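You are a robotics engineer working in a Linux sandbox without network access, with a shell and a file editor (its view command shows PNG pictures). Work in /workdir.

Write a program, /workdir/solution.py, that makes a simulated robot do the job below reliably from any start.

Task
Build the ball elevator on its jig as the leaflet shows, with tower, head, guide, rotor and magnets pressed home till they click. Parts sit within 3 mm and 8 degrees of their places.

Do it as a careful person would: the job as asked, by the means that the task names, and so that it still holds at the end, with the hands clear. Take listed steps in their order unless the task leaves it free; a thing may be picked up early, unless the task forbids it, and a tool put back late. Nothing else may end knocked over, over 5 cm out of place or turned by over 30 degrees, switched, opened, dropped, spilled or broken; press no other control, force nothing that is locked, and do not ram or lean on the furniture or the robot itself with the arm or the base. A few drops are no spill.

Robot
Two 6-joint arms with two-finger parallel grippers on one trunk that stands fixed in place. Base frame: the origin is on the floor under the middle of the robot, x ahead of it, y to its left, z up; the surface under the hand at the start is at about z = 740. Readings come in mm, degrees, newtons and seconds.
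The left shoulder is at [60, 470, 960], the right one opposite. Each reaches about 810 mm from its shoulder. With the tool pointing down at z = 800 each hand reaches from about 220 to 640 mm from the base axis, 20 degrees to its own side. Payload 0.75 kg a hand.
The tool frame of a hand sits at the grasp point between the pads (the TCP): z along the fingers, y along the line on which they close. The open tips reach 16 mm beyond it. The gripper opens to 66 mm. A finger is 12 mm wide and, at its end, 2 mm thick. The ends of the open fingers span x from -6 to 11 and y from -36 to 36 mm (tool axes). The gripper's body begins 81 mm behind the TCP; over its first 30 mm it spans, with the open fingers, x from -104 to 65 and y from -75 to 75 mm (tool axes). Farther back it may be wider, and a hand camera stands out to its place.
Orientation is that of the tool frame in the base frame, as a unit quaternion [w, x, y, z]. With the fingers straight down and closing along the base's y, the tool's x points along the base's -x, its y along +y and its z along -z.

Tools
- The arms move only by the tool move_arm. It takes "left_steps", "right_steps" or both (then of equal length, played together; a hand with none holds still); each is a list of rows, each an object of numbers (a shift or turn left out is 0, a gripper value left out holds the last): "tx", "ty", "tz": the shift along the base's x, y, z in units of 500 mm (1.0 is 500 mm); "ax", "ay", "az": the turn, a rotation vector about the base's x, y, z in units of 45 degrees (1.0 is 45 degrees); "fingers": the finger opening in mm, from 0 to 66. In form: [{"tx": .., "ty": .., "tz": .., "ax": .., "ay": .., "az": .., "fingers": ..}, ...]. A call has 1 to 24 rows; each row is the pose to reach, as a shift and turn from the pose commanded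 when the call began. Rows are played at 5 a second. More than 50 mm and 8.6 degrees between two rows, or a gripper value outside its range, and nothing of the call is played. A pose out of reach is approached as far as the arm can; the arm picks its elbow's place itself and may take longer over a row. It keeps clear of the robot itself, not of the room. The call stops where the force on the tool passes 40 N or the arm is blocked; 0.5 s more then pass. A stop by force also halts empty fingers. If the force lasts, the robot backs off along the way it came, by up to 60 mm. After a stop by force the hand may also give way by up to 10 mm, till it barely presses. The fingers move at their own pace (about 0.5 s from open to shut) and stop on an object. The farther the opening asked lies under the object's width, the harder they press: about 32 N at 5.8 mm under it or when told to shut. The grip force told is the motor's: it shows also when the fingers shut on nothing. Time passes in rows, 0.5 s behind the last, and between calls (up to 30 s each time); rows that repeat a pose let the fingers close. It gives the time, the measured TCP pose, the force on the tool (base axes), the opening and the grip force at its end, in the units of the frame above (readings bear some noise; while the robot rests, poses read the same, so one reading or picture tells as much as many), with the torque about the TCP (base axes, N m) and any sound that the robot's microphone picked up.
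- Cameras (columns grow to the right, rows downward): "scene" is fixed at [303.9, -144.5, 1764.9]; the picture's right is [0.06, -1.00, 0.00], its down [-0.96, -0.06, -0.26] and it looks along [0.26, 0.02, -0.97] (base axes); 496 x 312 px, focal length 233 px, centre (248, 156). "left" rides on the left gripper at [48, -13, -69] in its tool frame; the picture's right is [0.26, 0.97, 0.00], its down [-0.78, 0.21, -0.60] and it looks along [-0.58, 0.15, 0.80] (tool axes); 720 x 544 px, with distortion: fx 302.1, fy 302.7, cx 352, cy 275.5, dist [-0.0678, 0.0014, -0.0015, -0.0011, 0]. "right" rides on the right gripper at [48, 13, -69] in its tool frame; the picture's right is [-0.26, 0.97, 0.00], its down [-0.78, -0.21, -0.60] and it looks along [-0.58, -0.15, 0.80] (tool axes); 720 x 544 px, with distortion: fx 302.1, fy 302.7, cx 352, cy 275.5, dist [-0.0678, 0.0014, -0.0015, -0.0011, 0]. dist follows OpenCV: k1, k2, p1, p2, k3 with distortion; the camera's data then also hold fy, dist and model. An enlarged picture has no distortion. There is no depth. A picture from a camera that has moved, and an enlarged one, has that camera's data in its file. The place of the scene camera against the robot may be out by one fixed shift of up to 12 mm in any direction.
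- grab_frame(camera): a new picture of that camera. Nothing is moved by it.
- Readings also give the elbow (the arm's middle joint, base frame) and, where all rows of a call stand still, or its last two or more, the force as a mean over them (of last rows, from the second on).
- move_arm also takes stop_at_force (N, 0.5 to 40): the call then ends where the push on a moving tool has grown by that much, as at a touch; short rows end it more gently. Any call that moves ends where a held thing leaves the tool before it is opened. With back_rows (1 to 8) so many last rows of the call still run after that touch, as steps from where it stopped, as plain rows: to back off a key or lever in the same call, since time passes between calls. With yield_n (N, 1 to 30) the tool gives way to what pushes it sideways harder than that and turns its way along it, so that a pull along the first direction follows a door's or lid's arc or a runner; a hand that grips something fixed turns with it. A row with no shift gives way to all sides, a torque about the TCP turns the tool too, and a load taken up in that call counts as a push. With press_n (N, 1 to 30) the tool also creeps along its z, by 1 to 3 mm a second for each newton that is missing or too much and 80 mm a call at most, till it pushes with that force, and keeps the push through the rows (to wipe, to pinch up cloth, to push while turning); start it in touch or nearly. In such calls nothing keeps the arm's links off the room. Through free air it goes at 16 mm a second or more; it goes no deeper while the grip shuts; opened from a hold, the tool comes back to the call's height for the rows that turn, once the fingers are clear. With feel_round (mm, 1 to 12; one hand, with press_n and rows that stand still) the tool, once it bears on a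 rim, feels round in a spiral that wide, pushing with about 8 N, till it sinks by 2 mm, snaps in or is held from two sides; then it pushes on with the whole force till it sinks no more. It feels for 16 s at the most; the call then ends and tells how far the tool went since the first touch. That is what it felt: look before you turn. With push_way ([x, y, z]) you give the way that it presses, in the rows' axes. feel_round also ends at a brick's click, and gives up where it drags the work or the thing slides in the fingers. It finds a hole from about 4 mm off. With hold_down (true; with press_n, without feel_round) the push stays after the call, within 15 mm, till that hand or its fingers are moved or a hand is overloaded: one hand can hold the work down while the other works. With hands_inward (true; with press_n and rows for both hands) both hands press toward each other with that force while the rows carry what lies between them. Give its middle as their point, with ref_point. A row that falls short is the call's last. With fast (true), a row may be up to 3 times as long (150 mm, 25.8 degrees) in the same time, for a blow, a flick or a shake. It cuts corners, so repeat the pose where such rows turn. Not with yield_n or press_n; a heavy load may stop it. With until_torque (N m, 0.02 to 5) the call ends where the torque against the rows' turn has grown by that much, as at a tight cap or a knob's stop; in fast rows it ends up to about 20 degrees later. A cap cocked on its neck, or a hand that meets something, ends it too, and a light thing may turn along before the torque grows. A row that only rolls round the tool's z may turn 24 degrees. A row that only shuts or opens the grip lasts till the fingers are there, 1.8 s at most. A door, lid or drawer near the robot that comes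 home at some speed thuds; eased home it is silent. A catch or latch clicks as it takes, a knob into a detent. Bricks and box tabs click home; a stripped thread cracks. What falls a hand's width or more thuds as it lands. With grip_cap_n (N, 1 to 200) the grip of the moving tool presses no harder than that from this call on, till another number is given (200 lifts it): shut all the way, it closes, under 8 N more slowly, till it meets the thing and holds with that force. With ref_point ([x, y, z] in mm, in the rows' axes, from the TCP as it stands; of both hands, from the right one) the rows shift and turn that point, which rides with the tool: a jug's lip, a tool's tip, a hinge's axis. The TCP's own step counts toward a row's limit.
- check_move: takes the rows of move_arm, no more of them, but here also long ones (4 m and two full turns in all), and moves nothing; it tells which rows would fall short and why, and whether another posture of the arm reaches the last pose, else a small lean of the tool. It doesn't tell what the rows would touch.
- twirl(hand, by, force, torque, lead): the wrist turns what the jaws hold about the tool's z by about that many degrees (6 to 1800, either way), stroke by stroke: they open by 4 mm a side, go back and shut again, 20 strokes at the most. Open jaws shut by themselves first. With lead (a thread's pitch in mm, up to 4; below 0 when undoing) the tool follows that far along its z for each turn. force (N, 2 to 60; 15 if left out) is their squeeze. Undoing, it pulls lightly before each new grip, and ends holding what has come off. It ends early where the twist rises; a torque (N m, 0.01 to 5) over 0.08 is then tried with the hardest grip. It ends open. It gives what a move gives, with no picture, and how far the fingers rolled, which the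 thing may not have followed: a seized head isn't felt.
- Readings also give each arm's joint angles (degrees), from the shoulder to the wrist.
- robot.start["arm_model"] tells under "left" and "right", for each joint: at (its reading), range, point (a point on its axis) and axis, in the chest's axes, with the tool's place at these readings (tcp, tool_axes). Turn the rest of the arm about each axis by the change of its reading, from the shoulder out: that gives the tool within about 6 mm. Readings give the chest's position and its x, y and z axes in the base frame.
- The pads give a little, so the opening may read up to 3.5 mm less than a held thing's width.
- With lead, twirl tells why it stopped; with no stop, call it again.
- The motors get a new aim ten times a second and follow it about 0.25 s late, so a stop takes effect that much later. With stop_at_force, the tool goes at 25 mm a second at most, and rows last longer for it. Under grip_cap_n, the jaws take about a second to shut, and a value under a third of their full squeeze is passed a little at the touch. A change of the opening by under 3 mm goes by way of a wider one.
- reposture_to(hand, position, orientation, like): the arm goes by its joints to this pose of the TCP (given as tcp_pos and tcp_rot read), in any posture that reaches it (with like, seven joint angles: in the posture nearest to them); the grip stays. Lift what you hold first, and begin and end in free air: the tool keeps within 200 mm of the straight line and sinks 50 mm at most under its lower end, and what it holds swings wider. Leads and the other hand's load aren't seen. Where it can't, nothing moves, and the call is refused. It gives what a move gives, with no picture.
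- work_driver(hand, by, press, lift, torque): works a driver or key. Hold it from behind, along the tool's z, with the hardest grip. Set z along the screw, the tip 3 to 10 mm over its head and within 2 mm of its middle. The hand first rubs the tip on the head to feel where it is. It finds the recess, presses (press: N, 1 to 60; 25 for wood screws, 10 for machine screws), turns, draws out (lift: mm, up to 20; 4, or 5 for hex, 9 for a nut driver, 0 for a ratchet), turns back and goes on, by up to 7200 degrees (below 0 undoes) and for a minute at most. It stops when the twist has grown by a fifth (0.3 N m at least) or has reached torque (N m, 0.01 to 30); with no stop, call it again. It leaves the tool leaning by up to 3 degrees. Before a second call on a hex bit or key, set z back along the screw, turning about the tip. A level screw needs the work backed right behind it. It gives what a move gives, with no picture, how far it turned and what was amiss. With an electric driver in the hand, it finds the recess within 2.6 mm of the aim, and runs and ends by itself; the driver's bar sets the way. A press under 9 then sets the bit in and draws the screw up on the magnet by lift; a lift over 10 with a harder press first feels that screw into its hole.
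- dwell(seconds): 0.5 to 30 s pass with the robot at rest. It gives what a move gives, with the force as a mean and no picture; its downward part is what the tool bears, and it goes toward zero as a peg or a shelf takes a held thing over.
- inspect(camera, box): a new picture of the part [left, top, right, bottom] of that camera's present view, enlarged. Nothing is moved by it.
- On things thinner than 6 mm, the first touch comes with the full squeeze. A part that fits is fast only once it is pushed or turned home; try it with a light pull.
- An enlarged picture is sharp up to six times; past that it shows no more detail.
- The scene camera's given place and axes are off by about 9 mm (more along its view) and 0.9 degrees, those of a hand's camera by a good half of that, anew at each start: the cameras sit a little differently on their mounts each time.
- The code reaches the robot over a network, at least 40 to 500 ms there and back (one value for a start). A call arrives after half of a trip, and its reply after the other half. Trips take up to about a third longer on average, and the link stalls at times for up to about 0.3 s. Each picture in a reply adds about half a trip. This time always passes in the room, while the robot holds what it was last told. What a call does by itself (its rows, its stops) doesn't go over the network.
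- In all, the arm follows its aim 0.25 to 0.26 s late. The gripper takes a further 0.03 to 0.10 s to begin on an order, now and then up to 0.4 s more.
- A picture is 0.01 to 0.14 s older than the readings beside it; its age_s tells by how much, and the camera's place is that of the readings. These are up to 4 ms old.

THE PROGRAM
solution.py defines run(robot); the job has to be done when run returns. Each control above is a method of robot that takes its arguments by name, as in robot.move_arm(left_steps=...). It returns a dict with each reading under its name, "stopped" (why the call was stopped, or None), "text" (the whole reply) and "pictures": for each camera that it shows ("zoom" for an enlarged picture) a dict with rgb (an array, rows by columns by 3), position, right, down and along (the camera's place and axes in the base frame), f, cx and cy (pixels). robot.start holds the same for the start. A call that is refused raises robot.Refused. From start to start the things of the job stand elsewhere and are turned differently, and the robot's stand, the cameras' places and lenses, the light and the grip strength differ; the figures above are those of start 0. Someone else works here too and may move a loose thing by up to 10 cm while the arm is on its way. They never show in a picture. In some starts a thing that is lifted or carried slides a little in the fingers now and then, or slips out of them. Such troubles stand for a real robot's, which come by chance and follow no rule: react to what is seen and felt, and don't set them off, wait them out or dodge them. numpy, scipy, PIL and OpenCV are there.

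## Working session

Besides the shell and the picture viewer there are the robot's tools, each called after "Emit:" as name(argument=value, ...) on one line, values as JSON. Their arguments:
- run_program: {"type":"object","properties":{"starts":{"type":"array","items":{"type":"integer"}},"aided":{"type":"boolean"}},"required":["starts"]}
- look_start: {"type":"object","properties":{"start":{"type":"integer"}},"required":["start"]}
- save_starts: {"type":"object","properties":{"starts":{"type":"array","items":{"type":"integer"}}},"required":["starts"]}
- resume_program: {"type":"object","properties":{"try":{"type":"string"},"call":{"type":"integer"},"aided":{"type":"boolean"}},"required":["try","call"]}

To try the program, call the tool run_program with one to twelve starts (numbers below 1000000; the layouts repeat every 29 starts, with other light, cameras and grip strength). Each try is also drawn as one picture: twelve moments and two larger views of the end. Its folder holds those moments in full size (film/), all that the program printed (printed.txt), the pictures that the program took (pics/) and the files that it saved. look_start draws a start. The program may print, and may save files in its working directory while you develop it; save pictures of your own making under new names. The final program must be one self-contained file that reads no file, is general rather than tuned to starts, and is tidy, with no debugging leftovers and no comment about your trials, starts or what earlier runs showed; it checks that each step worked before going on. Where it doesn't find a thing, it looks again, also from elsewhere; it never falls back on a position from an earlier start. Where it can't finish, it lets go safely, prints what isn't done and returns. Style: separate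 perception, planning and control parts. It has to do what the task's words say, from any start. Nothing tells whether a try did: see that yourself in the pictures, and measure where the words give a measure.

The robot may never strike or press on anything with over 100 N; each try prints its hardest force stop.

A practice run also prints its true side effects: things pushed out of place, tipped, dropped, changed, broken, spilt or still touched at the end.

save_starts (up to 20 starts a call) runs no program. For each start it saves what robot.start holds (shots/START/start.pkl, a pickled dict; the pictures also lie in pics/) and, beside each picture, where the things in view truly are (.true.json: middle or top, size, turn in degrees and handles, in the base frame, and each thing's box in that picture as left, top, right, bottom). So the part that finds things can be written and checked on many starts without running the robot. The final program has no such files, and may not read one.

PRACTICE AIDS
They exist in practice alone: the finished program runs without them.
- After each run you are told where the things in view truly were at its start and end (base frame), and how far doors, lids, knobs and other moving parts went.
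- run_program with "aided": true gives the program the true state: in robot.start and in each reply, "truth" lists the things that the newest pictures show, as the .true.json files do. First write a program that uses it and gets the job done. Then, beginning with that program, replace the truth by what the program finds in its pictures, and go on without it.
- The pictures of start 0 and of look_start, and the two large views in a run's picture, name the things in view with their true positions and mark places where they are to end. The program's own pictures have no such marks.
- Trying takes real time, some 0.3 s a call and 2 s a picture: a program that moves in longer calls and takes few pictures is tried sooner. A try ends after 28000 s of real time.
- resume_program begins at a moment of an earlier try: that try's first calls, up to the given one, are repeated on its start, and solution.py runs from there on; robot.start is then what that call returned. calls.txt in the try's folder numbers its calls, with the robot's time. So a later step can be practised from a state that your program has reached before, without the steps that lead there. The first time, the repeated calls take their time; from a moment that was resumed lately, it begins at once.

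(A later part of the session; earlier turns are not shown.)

```bash
cd /workdir && wc -l src/*.py tools/* && cat tools/mk.sh tools/build.sh tools/debug.py exp/main.py
```

```text
    19 src/00_head.py
   276 src/10_geometry.py
    77 src/15_kinematics.py
   146 src/20_shapes.py
   319 src/30_vision.py
   136 src/35_map.py
   418 src/40_finding.py
   199 src/50_space.py
   214 src/55_grasps.py
   100 src/57_site.py
   232 src/60_control.py
   267 src/70_bench.py
   352 src/80_handling.py
   219 src/90_job.py
     3 tools/after.sh
    13 tools/bias.py
     3 tools/build.sh
    35 tools/bulk.py
    52 tools/cal2.py
    26 tools/calib.py
    47 tools/debug.py
    61 tools/dev.py
    10 tools/ed.py
    43 tools/finger.py
    40 tools/finger2.py
    23 tools/ident.py
    17 tools/layouts.py
     3 tools/lg.sh
    50 tools/measure.py
     4 tools/mk.sh
    63 tools/models.py
    14 tools/mont.py
     0 tools/params.json
     9 tools/show.py
     7 tools/truth.py
    10 tools/views.py
  3507 total
#!/bin/bash
# mk.sh [RUN CALL]: debug build, optionally resuming from a saved state
cd /workdir; if [ -n "$1" ]; then ls runs/$1/state_$2.pkl; echo "RESUME = '$1/state_$2.pkl'"  > tmp/resume.py; else echo "RESUME = None" > tmp/resume.py; fi
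tools/build.sh tools/debug.py tmp/resume.py exp/main.py; python3 -m pyflakes solution.py 2>/dev/null | grep -v "redefinition of unused 'run'"
#!/bin/bash
# usage: build.sh [extra files appended]
cd /workdir; cat src/*.py "$@" > solution.py; python3 -m py_compile solution.py && wc -l solution.py; rm -rf __pycache__

import pickle as _pickle, time as _time, traceback as _tb, signal as _signal, resource as _resource
LIMIT = [1750, 2400]   # robot seconds, real seconds
class Halt(BaseException): pass
def _halt(*a): raise Halt('watchdog')
_signal.signal(_signal.SIGVTALRM, _halt); _signal.setitimer(_signal.ITIMER_VIRTUAL, 90, 5); _resource.setrlimit(_resource.RLIMIT_CPU, (900, 900)); _W0 = _time.time()
np.set_printoptions(precision=2, suppress=True, linewidth=220)
_LOG, _KEPT, _MOVES, _T0 = [], [], [], _time.process_time()
_STATE = {'t': 0, 'calls': 0}
def log(*a):
    _LOG.append("%4d %5.0f %4.0f " % (_STATE['calls'], _STATE['t'], _time.process_time() - _T0) + " ".join("%.2f" % x if isinstance(x, (float, np.floating)) else str(x) for x in a))
def _put(k):
    with open('kept.stream', 'ab') as f: _pickle.dump(k, f)
def keep(tag, view, *bodies, **extra):
    sc = [(b.T, 'hand' if b.shape is HAND_BODY else float(b.shape.pieces[0][0, 1] + 0.4) * 2) for b in view.screens]
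    _put(dict(tag=tag, call=_STATE['calls'], jpg=cv2.imencode('.jpg', view.rgb, [1, 97, cv2.IMWRITE_JPEG_SAMPLING_FACTOR, cv2.IMWRITE_JPEG_SAMPLING_FACTOR_444])[1], f=view.f, middle=view.middle, camera=view.camera.T, hand=view.limb and view.limb.hand,
                      reading=view.reading, screens=sc, bodies=[(b.kind, b.T) for b in bodies], **extra))
def dump(**extra):
    open('log.txt', 'w').write("\n".join(_LOG) + "\n")
    _pickle.dump(dict(kept=_KEPT, **extra), open('kept.pkl', 'wb')); _pickle.dump(_MOVES, open('moves.pkl', 'wb'))
class Spy:
    def __init__(self, robot):
        self._r, self.start, self.Refused, self.truth = robot, robot.start, robot.Refused, []; self.seen = {}
    def __getattr__(self, name):
        def call(**k):
            if _STATE['t'] > LIMIT[0] or _time.time() - _W0 > LIMIT[1]: raise Halt('limit')
            _STATE['calls'] += 1; _signal.setitimer(_signal.ITIMER_VIRTUAL, 90, 5)
            r = getattr(self._r, name)(**k)
            _STATE['t'] = r.get('t', _STATE['t'])
            if name in ('move_arm', 'dwell'): _MOVES.append((_STATE['calls'], _STATE.get('tag'), k, {a: b for a, b in r.items() if a not in ('pictures', 'text', 'truth')}))
            if r.get('truth'): self.truth = r['truth']; self.seen.update({(t['name'], tuple(t['centre'])): t for t in self.truth})
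            for l in r['text'].split('\n'):
                if l.startswith('heard') or r['stopped'] and not l.startswith(('left_', 'right_', 't:', 'chest', 'truth')): log('   try >>', r['heard'].replace(' ', '').upper()) if l.startswith('heard') else log('   >>', l[:300])
            return r
        return call
def save(obj, name):
    names = {id(v): ('g', k) for k, v in globals().items() if isinstance(v, (type, Shape)) and not k.startswith('_') and getattr(v, '__module__', '') == Spy.__module__}
    names.update({id(v): ('s', k) for k, v in SHAPES.items()})
    class P(_pickle.Pickler):
        def persistent_id(self, o): return ('r', 0) if isinstance(o, Spy) else names.get(id(o))
    with open('state_%s.pkl' % name, 'wb') as f: P(f).dump((obj, dict(_STATE)))
    log('SAVED', name); open('log.txt', 'w').write('\n'.join(_LOG) + '\n')
def restore(path, robot):
    class U(_pickle.Unpickler):
        def persistent_load(self, p): return robot if p[0] == 'r' else SHAPES[p[1]] if p[0] == 's' else globals()[p[1]]
    obj, st = U(open('/workdir/runs/' + path, 'rb')).load(); _STATE.update(st)
    return obj
def run(robot):
    robot = Spy(robot)
    job = restore(RESUME, robot) if RESUME else Job(robot)
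    try: job.build()
    except BaseException: log(_tb.format_exc()[-900:])
    finally:
        print(job.shortcomings(), sum('SETBACK' in l for l in _LOG), 'setbacks; cpu', round(_time.process_time() - _T0), 'MB', _resource.getrusage(0).ru_maxrss // 1024, 'real', round(_time.time() - _W0)); dump()
LOST 8 h to a `while True` in an experiment (a hung try lasts 28000 s). debug.py now has a watchdog + LIMIT. Never run without it.
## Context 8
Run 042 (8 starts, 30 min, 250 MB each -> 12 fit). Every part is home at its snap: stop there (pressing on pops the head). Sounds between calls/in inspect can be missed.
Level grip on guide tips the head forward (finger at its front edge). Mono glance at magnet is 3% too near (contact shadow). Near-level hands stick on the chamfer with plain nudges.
```

```bash
cd /workdir && cat src/80_handling.py
```

```text
# ======================================================================================================
# Control: taking parts, setting them down and putting them in
# ======================================================================================================

class Fitter(Bench):
    """The bench with the skills of handling parts."""

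    def glance(self, arm, part, T):
        """The pose of a part as this hand's camera sees it from close by, or None if it isn't near pose T."""
        if part in self.built:
            twist = inverse(part.T) @ arm.bias @ T
            self.line_up(arm, apply(arm.tool, PAD), 45)
            return inverse(arm.bias) @ part.T @ twist
        seen = Thing(part.kind, T)
        view = self.rig.look(arm, seen.centre, seen.shape.radius + 10)
        trials = []
        for reaches in ((2, 1.2, 0.7), (5, 3.5, 2, 1.2, 0.7)):
            seen.local = T
            fit([(view, seen)], [seen], [level_tie(seen, 2, 0.7, seen.shape.radius / 60, 2)], reaches, self.near(part), 150)
            trials.append((quality(view, seen, self.near(part)), seen.T))
        score, seen.local = max(trials, key=first)
        log("   glance", part.kind, score, seen.centre - apply(T, seen.shape.centre), gap(T, seen.T)[1]), keep("glance", view, seen)
        return seen.T if score > SURE[part.kind] - 0.1 else None

    def seize(self, arm, part, twist, grasp, width):
        """Shuts the fingers on a part, turned by the twist, with the tool at the grasp in its frame.

        Gives the part's pose in the tool frame just before they shut, or None if it isn't there.
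        """
        rig, T, arm.bias = self.rig, part.T @ twist, np.eye(4)
        opening = widest_opening(arm.limb, T @ grasp, width, self.space(arm, [part], other=False))
        rig.grip(arm, opening)
        self.go(arm, arm.limb.posture(T @ grasp @ shift(z=-STAND_OFF)))
        for back in (14, 0):
            T = self.glance(arm, part, T)
            if T is None:
                self.withdraw(arm)
                return None
            tool = T @ grasp @ shift(z=-back)
            rig.slide(arm, tool @ shift(z=-3), free=back > 0)
            rig.settle(arm, tool, unit(tool[:3, 2] - Z), np.array([1.2, 1, 1.3, 1.5, 1.5, 1.5]) + back / 20, pose(PAD), 3)
        if part is self.jig:
            self.feed(arm, shift(z=-2) @ T @ grasp, -Z, PAD, 2, rig.catches)
        rig.relax(arm)
        in_hand, arm.clasped = inverse(arm.tool) @ T, part
        rig.grip(arm, 0)
        log("   gripped", part.kind, arm.opening, width, difference(inverse(in_hand), grasp))
        if not -4 < arm.opening - width < 2:
            self.let_go(arm, width)
            raise Setback("the fingers missed the %s" % part.kind)
        return in_hand

    def pick(self, arm, part, twist, grasp, width):
        """Takes a loose part and lifts it."""
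        rig, in_hand = self.rig, self.seize(arm, part, twist, grasp, width)
        if in_hand is None:
            if not self.pinpoint(part):
                self.lose(part)
            raise Setback("the %s isn't where it was" % part.kind)
        self.map.drop(part)
        x, _, z, _, angle, _ = difference(pose(PAD), in_hand @ grasp @ pose(PAD))
        arm.held, arm.clasped = part, None
        arm.in_hand = shift(x, 0, z) @ turn_about(PAD, Y * angle) @ inverse(grasp)
        rig.slide(arm, shift(z=35) @ arm.tool, 40)
        self.check_hold(arm)

    def check_hold(self, arm):
        """Looks how the part lies in the fingers."""
        part = arm.held
        view = self.rig.look(arm, apply(arm.tool @ arm.in_hand, part.shape.centre), part.shape.radius + 6)
        in_hand = find_in_hand(view, part.kind, arm.in_hand, [Thing(each.kind, inverse(arm.bias) @ each.T) for each in self.built])
        if in_hand is not arm.in_hand: log("   hold", part.kind, arm.opening, difference(pose(PAD), in_hand @ inverse(arm.in_hand) @ pose(PAD)).round(1))
        keep("hold", view, Thing(part.kind, arm.tool @ in_hand))
        if arm.opening < 2:
            raise Setback("the %s has left the fingers" % part.kind)
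        arm.in_hand = in_hand

    def withdraw(self, arm, by=STAND_OFF):
        self.rig.slide(arm, arm.tool @ shift(z=-by))

    def let_go(self, arm, width=0):
        part, arm.held, arm.clasped = arm.held or arm.clasped, None, None
        space = self.space(arm, [part], other=False)
        self.rig.grip(arm, widest_opening(arm.limb, arm.bias @ arm.tool, max(width, arm.opening), space))
        self.withdraw(arm)

    def set_down(self, arm, goal):
        """Lays the held part down at this pose, and looks how it has come to lie."""
        part, tool, arm.bias = arm.held, goal @ inverse(arm.in_hand), np.eye(4)
        self.go(arm, arm.limb.posture(shift(z=35) @ tool))
        self.check_hold(arm)
        tool = goal @ inverse(arm.in_hand)
        self.rig.slide(arm, shift(z=5) @ tool)
        self.feed(arm, shift(z=-5) @ tool, -Z, apply(arm.in_hand, part.shape.centre), 2, self.rig.catches)
        part.local = arm.tool @ arm.in_hand
        self.let_go(arm)
        if not self.pinpoint(part):
            self.lose(part)

    def rake(self, part):
        """Draws a part that can't be gripped where it lies to a handier place."""
        side, opening, tools = rake_stroke(self.limbs, part, self.lying)
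        arm = self.arms[side]
        log("RAKE", part.kind, tools[1][:3, 3], tools[3][:3, 3])
        self.go(arm, arm.limb.posture(tools[0]), opening)
        self.rig.slide(arm, shift(z=6) @ tools[1])
        self.rig.settle(arm, tools[1], -Z, 3, pose(PAD), 3)
        for tool in tools[2:]:
            self.rig.slide(arm, tool, 35)
        part.local = pose(0.8 * (tools[3] - tools[1])[:3, 3]) @ part.T
        self.lose(part)

    def slide_jig(self, path):
        """Takes the jig by its wall and slides it along these poses, as far as one hold allows."""
        side, index, count = jig_hold(self.limbs, path, Space(self.lying[1:]))
        arm, holds = self.arms[side], grasps("jig")
        log("SLIDE JIG", arm.hand, path[count - 1][:2, 3], turn_of(path[count - 1])[2], count)
        in_hand = self.seize(arm, self.jig, np.eye(4), holds.tools[index], holds.widths[index])
        self.rig.haul(arm, path[2:count:2] @ inverse(path[0]) @ arm.tool)
        self.jig.local = arm.tool @ in_hand
        self.let_go(arm)
        self.locate_jig()

    def post_observer(self, arm, point):
        """Brings the other hand's camera to where it sees this point from the side; tells whether it could."""
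        observer = self.rig.other(arm)
        directions = heading(np.arange(0, 360, 15), np.array([[12], [25], [40], [55]])).reshape(-1, 3)
        postures, directions = lookouts(observer.limb, point, directions, (150, 200, 260, 330))
        eyes = apply_each(observer.limb.tool(postures), observer.limb.mount[:3, 3])
        own = unit(arm.limb.camera(arm.reading)[:3, 3] - point)
        costs = 3 * (directions @ own) ** 2 + norm(eyes - point, axis=1) / 150 + 0.3 * effort(postures, observer.q)
        screens = [Body(arm.tool, finger_shape(round(arm.opening))), Body(arm.tool, HAND_BODY)] + self.built
        spots = apply(arm.tool @ arm.in_hand, arm.held.shape.skin)
        costs += 4 * hidden_shares(spots[np.argsort(norm(spots - point, axis=1))[:24]], directions, screens)
        index = first_clear(observer.limb, postures, costs, observer.balls(), self.space(observer), 38)
        if index is not None:
            stations = find_path(observer.limb, observer.q, postures[index], observer.balls(), self.space(observer), self.margin)
            if stations is not None:
                self.rig.follow(observer, joined(stations, 10))
                return True
        return False

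    def best_hold(self, arm, part, other):
        """The cost, twist, grasp and width of this arm's best hold on a part of the elevator."""
        holds = grasps(part.kind)
        costs, twists = hold_costs(arm.limb, part.kind, holds, part.T, 0 * Z, self.space(arm, [part], other))
        costs += np.where(holds.costs < ONLY_TO_CARRY, holds.costs / 2, np.inf)
        best = costs.argmin()
        return costs[best], twists[best], holds.tools[best], holds.widths[best]

    def steadying_hold(self, arm, other):
        """The cost, part, twist, grasp and width with which this arm best steadies the elevator."""
        options = []
        for part in self.built:
            if part.kind in ("tower", "head"):
                cost, *hold = self.best_hold(arm, part, other)
                options.append((cost + 3 * (part.kind == "head"), part, *hold))
        return min(options, key=first)

    def fees(self, kind):
        """What it costs the other hand when each arm presses in a part of this kind."""
        return [self.steadying_hold(self.rig.other(arm), False)[0] if kind in LEVEL else 0 for arm in self.arms]

    def steady(self, holder):
        cost, *hold = self.steadying_hold(holder, True)
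        log("STEADY", hold[0].kind, cost, hold[2][:3, 2], apply(hold[2], PAD))
        if np.isinf(cost):
            raise Setback("the elevator can't be held")
        self.seize(holder, *hold)
        self.rig.relax(holder)

    def line_up(self, arm, point, radius, observed=False):
        """Measures the elevator round this point, and how far this arm's reckoning is off the map.

        If the other hand's camera observes, the held part is measured with it.
        """
        built, tool = self.built, Body(arm.bias @ arm.tool)
        views = [self.rig.look(arm, point, each) for each in (90, radius)]
        for view in views:
            view.camera.local, view.camera.on = arm.limb.mount, tool
        held = [Thing(arm.held.kind, arm.in_hand, tool)] if arm.held else []
        bodies, before = built + held, [part.local for part in built]
        free, pairs = [tool] + built[1:], list(itertools.product(views, built))
        ties = [Tie(tool, (1.5, 0.4), axes=pose(PAD))] + seat_ties(built[1:])
        if observed:
            view = self.rig.look(self.rig.other(arm), point, max(45, 1.5 * radius))
            view.screens[1:] = [Body(np.eye(4), screen.shape, tool) for screen in view.screens[1:]]
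            free += [view.camera] + held
            ties.append(camera_tie(view, point))
            pairs += [(view, body) for body in bodies if len(trace := Trace(view, body, bodies)) > 0.15 * trace.whole]
        measured = held * observed
        fit(pairs, free, ties + [sight_tie(part, tool, views[0].eye) for part in measured], (4, 3, 2), bodies, 120)
        pairs += itertools.product(views, measured)
        traces, _ = fit(pairs, free, ties + [hold_tie(part, tool, 0.5) for part in measured], (1.2, 0.7, 0.5), bodies, 120)
        support = mean_support(trace for trace in traces if trace.body in built and trace.view.limb is arm.limb)
        views += [view] * observed  # debug
        log("   line up", support, (apply(tool.T, PAD) - apply(arm.tool, PAD)).round(1), *[difference(arm.in_hand, part.local).round(1) for part in measured],
            " ".join("%s%d=%d" % (t.body.kind[:2], views.index(t.view), 100 * t.support()) for t in traces if len(t) > 20 and (t.body not in built or t.support() < .4)))
        for view in views: keep("line", view, *bodies)
        if support < 0.45:
            for part, T in zip(built, before):
                part.local = T
            raise Setback("the elevator isn't where it was")
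        arm.bias = tool.T @ inverse(arm.tool)
        for part in measured:
            arm.in_hand = part.local

    def enter(self, arm, mouth, nose, way, leeway):
        """Takes the nose (a frame riding on the tool) into a hole whose mouth it should meet with the tool at this pose.

        Where it lands on the rim instead, it is lifted and tried where the hole is then likeliest to be.
        """
        def chances(spot):
            return np.exp(-np.sum(((spots - spot) / leeway) ** 4, axis=1))

        rig, catches = self.rig, self.rig.catches
        spots = np.array(list(itertools.product(np.linspace(-1.6, 1.6, 17), repeat=2)))
        belief = np.exp(-1.5 * np.sum(spots ** 2, axis=1))
        for _ in range(3):
            spot = max(spots, key=lambda spot: belief @ chances(spot))
            target = mouth @ nose @ shift(*spot) @ inverse(nose)
            rig.settle(arm, pose(-2.5 * way) @ target, way, np.r_[0.6 * np.array(leeway) + 0.1, 2, 1.5, 1.5, 1.5], nose, 5)
            to_go = ((target - arm.tool) @ nose)[:3, 3]
            if norm(to_go - 2.5 * way) > 2.2:
                break
            for push in (to_go + way, 1.5 * way, 1.5 * way):
                rig.nudge(arm, push)
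                landed = difference(mouth @ nose, arm.tool @ nose)[:3]
                log("   try e", str(landed.round(1).tolist()).replace(" ", "").replace("0.", ".")[1:-1])
                if landed[2] < -1.5 or rig.catches < catches:
                    return
            belief *= 1 - 0.7 * chances(landed[:2])
        rig.relax(arm)

    def feed(self, arm, goal, way, nose, most, catches):
        """Pushes the nose (tool frame) this way till it passes the goal or withstands so many N.

        Once there are more catches than these, it presses only a little harder. A hand that steadies the elevator pushes back.
        """
        rig, holder = self.rig, self.rig.other(arm)
        steadied = holder.clasped is not None
        stand, force, counter, trim = holder.tool, 0.0, 0.0, np.zeros(3)
        lever = steadied * (apply(goal, nose)[2] - TABLE - 9) / (apply(stand, PAD)[2] - TABLE - 9)
        short = (apply(goal, nose) - apply(arm.tool, nose)) @ way
        for _ in range(40):
            ahead = (apply(arm.tool, nose) - apply(goal, nose)) @ way + (1.5 if short < 9 else 3)
            aims = {arm: arm.bearing_aim(pose(way * ahead + trim) @ goal, way, force * way, apply(arm.tool, nose))}
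            if steadied:
                aims[holder] = holder.bearing_aim(stand, 0 * way, -(lever * force + counter) * way - 4 * Z, apply(stand, PAD))
            rig.ease(aims)
            given = (apply(holder.tool, PAD) - apply(stand, PAD)) @ way
            aside = np.cross(way, np.cross(apply(goal, nose) - apply(arm.tool, nose), way))
            trim = np.clip(trim + 0.6 * unit(aside) * max(norm(aside) - 0.6, 0), -2.5, 2.5)
            counter = np.clip(counter + 0.6 * given, -3, 5)
            before, short = short, (apply(goal, nose) - apply(arm.tool, nose)) @ way + lever * given
            log("   try", "%.0fN" % force, "%.1f/%.1f%s" % (short, norm(aside), "/%.1f" % given if steadied else ""))
            if short < -3 or norm(aside) > 4 or rig.catches < catches:
                break
            if force >= most and (before - short < 0.3 or rig.catches > catches and short < 0.5):
                break
            if rig.catches > catches and short < 2.5:
                most = min(most, force + 2)
            force = np.clip(force + (2 + force / 5 if before - short < 0.5 else -1.0 * (before - short > 2)), 0, most)
        rig.relax(*aims)

    def insert(self, arm, host, seat):
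        """Puts the held part into its seat on the host and lets go of it. If it won't go in, it is drawn back."""
        rig, part, join = self.rig, arm.held, JOINS[arm.held.kind]
        catches, force, inside = rig.catches, join.force, join.depth - 1.3
        slant = -0.25 * (part.kind in ("motor", "head"))   # these come from the front a little, to miss the cover

        def tool_at(height):
            return inverse(arm.bias) @ host.T @ seat @ shift(slant * max(0, height - inside), 0, height) @ inverse(arm.in_hand)

        def height():
            return apply(inverse(host.T @ seat) @ arm.bias @ arm.tool @ arm.in_hand, join.nose)[2] - join.nose[2]

        def measure(observed):
            self.check_hold(arm)
            self.line_up(arm, apply(arm.tool @ arm.in_hand, join.nose), 0.6 * part.shape.radius + 16, observed)

        arm.bias = np.eye(4)
        self.go(arm, arm.limb.posture(tool_at(35)))
        try:
            measure(False)
            rig.slide(arm, tool_at(join.depth + 8))
            observed = self.post_observer(arm, apply(host.T @ seat @ shift(z=join.depth + 4), join.nose))
            measure(observed)
            if part.kind in LEVEL:
                self.steady(rig.other(arm))
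                measure(observed := False)
            for _ in range(6):
                if height() > inside:
                    way = unit((tool_at(join.depth) - tool_at(35))[:3, 3])
                    self.enter(arm, tool_at(join.depth), arm.in_hand @ pose(join.nose), way, join.leeway)
                    if part.kind in LEVEL:
                        measure(observed)
                if height() < inside and rig.catches >= catches:
                    self.feed(arm, tool_at(0), -(tool_at(0) @ arm.in_hand)[:3, 2], apply(arm.in_hand, join.nose), force, catches)
                    measure(observed)
                log("FED", part.kind, difference(host.T @ seat @ pose(join.nose), arm.bias @ arm.tool @ arm.in_hand @ pose(join.nose)).round(1), rig.catches)
                if rig.catches < catches:
                    raise Setback("a catch has let go")
                if rig.catches > catches and height() < 4 or height() < 1.5 and (not join.clicks or force > 1.5 * join.force):
                    return
                if height() < inside and force < 1.5 * join.force:
                    force *= 1.3
                else:
                    rig.slide(arm, tool_at(join.depth + 5), free=False)
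                    measure(observed)
                    force = join.force
            raise Setback("the %s didn't go in" % part.kind)
        finally:
            if height() < min(4, join.depth - 2) and gap(arm.tool @ arm.in_hand, tool_at(0) @ arm.in_hand)[0] < 6:
                part.local, part.seat, part.on = inverse(host.T) @ arm.bias @ arm.tool @ arm.in_hand, seat, host
                self.let_go(arm)
            else:
                for out in (join.depth + 2, 35):
                    if height() < out:
                        rig.slide(arm, pose((tool_at(out) - tool_at(height()))[:3, 3]) @ arm.tool, free=False)
            if rig.other(arm).clasped:
                self.let_go(rig.other(arm))

    def press(self, part):
        """Takes hold of a part of the elevator, if it can be reached, and presses it home once more.

        The foot, which only lies in its pocket, is lifted and set in anew.
        """
        join = JOINS[part.kind]
        handle = next((thing for thing in self.built if part.kind == "foot" and thing.on is part), part)
        holds = [self.best_hold(arm, handle, False) for arm in self.arms]
        costs = np.add([hold[0] for hold in holds], self.fees(part.kind))
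        arm = self.arms[costs.argmin()]
        log("PRESS", part.kind, costs)
        if np.isinf(costs.min()):
            return
        if part.kind in LEVEL:
            self.steady(self.rig.other(arm))
        self.seize(arm, handle, *holds[costs.argmin()][1:])
        in_hand = inverse(arm.bias @ arm.tool) @ part.T
        goal = inverse(arm.bias) @ part.on.T @ part.seat @ inverse(in_hand)
        if part.kind == "foot":
            for tool in (shift(z=7) @ arm.tool, shift(z=12) @ goal):
                self.rig.slide(arm, tool, 25, free=False)
            self.enter(arm, shift(z=join.depth) @ goal, in_hand, -Z, join.leeway)
        self.feed(arm, goal, -(goal @ in_hand)[:3, 2], PAD, 1.3 * join.force, self.rig.catches)
        part.local = inverse(part.on.T) @ arm.bias @ arm.tool @ in_hand
        for each in (arm, self.rig.other(arm)):
            if each.clasped:
                self.let_go(each)
```

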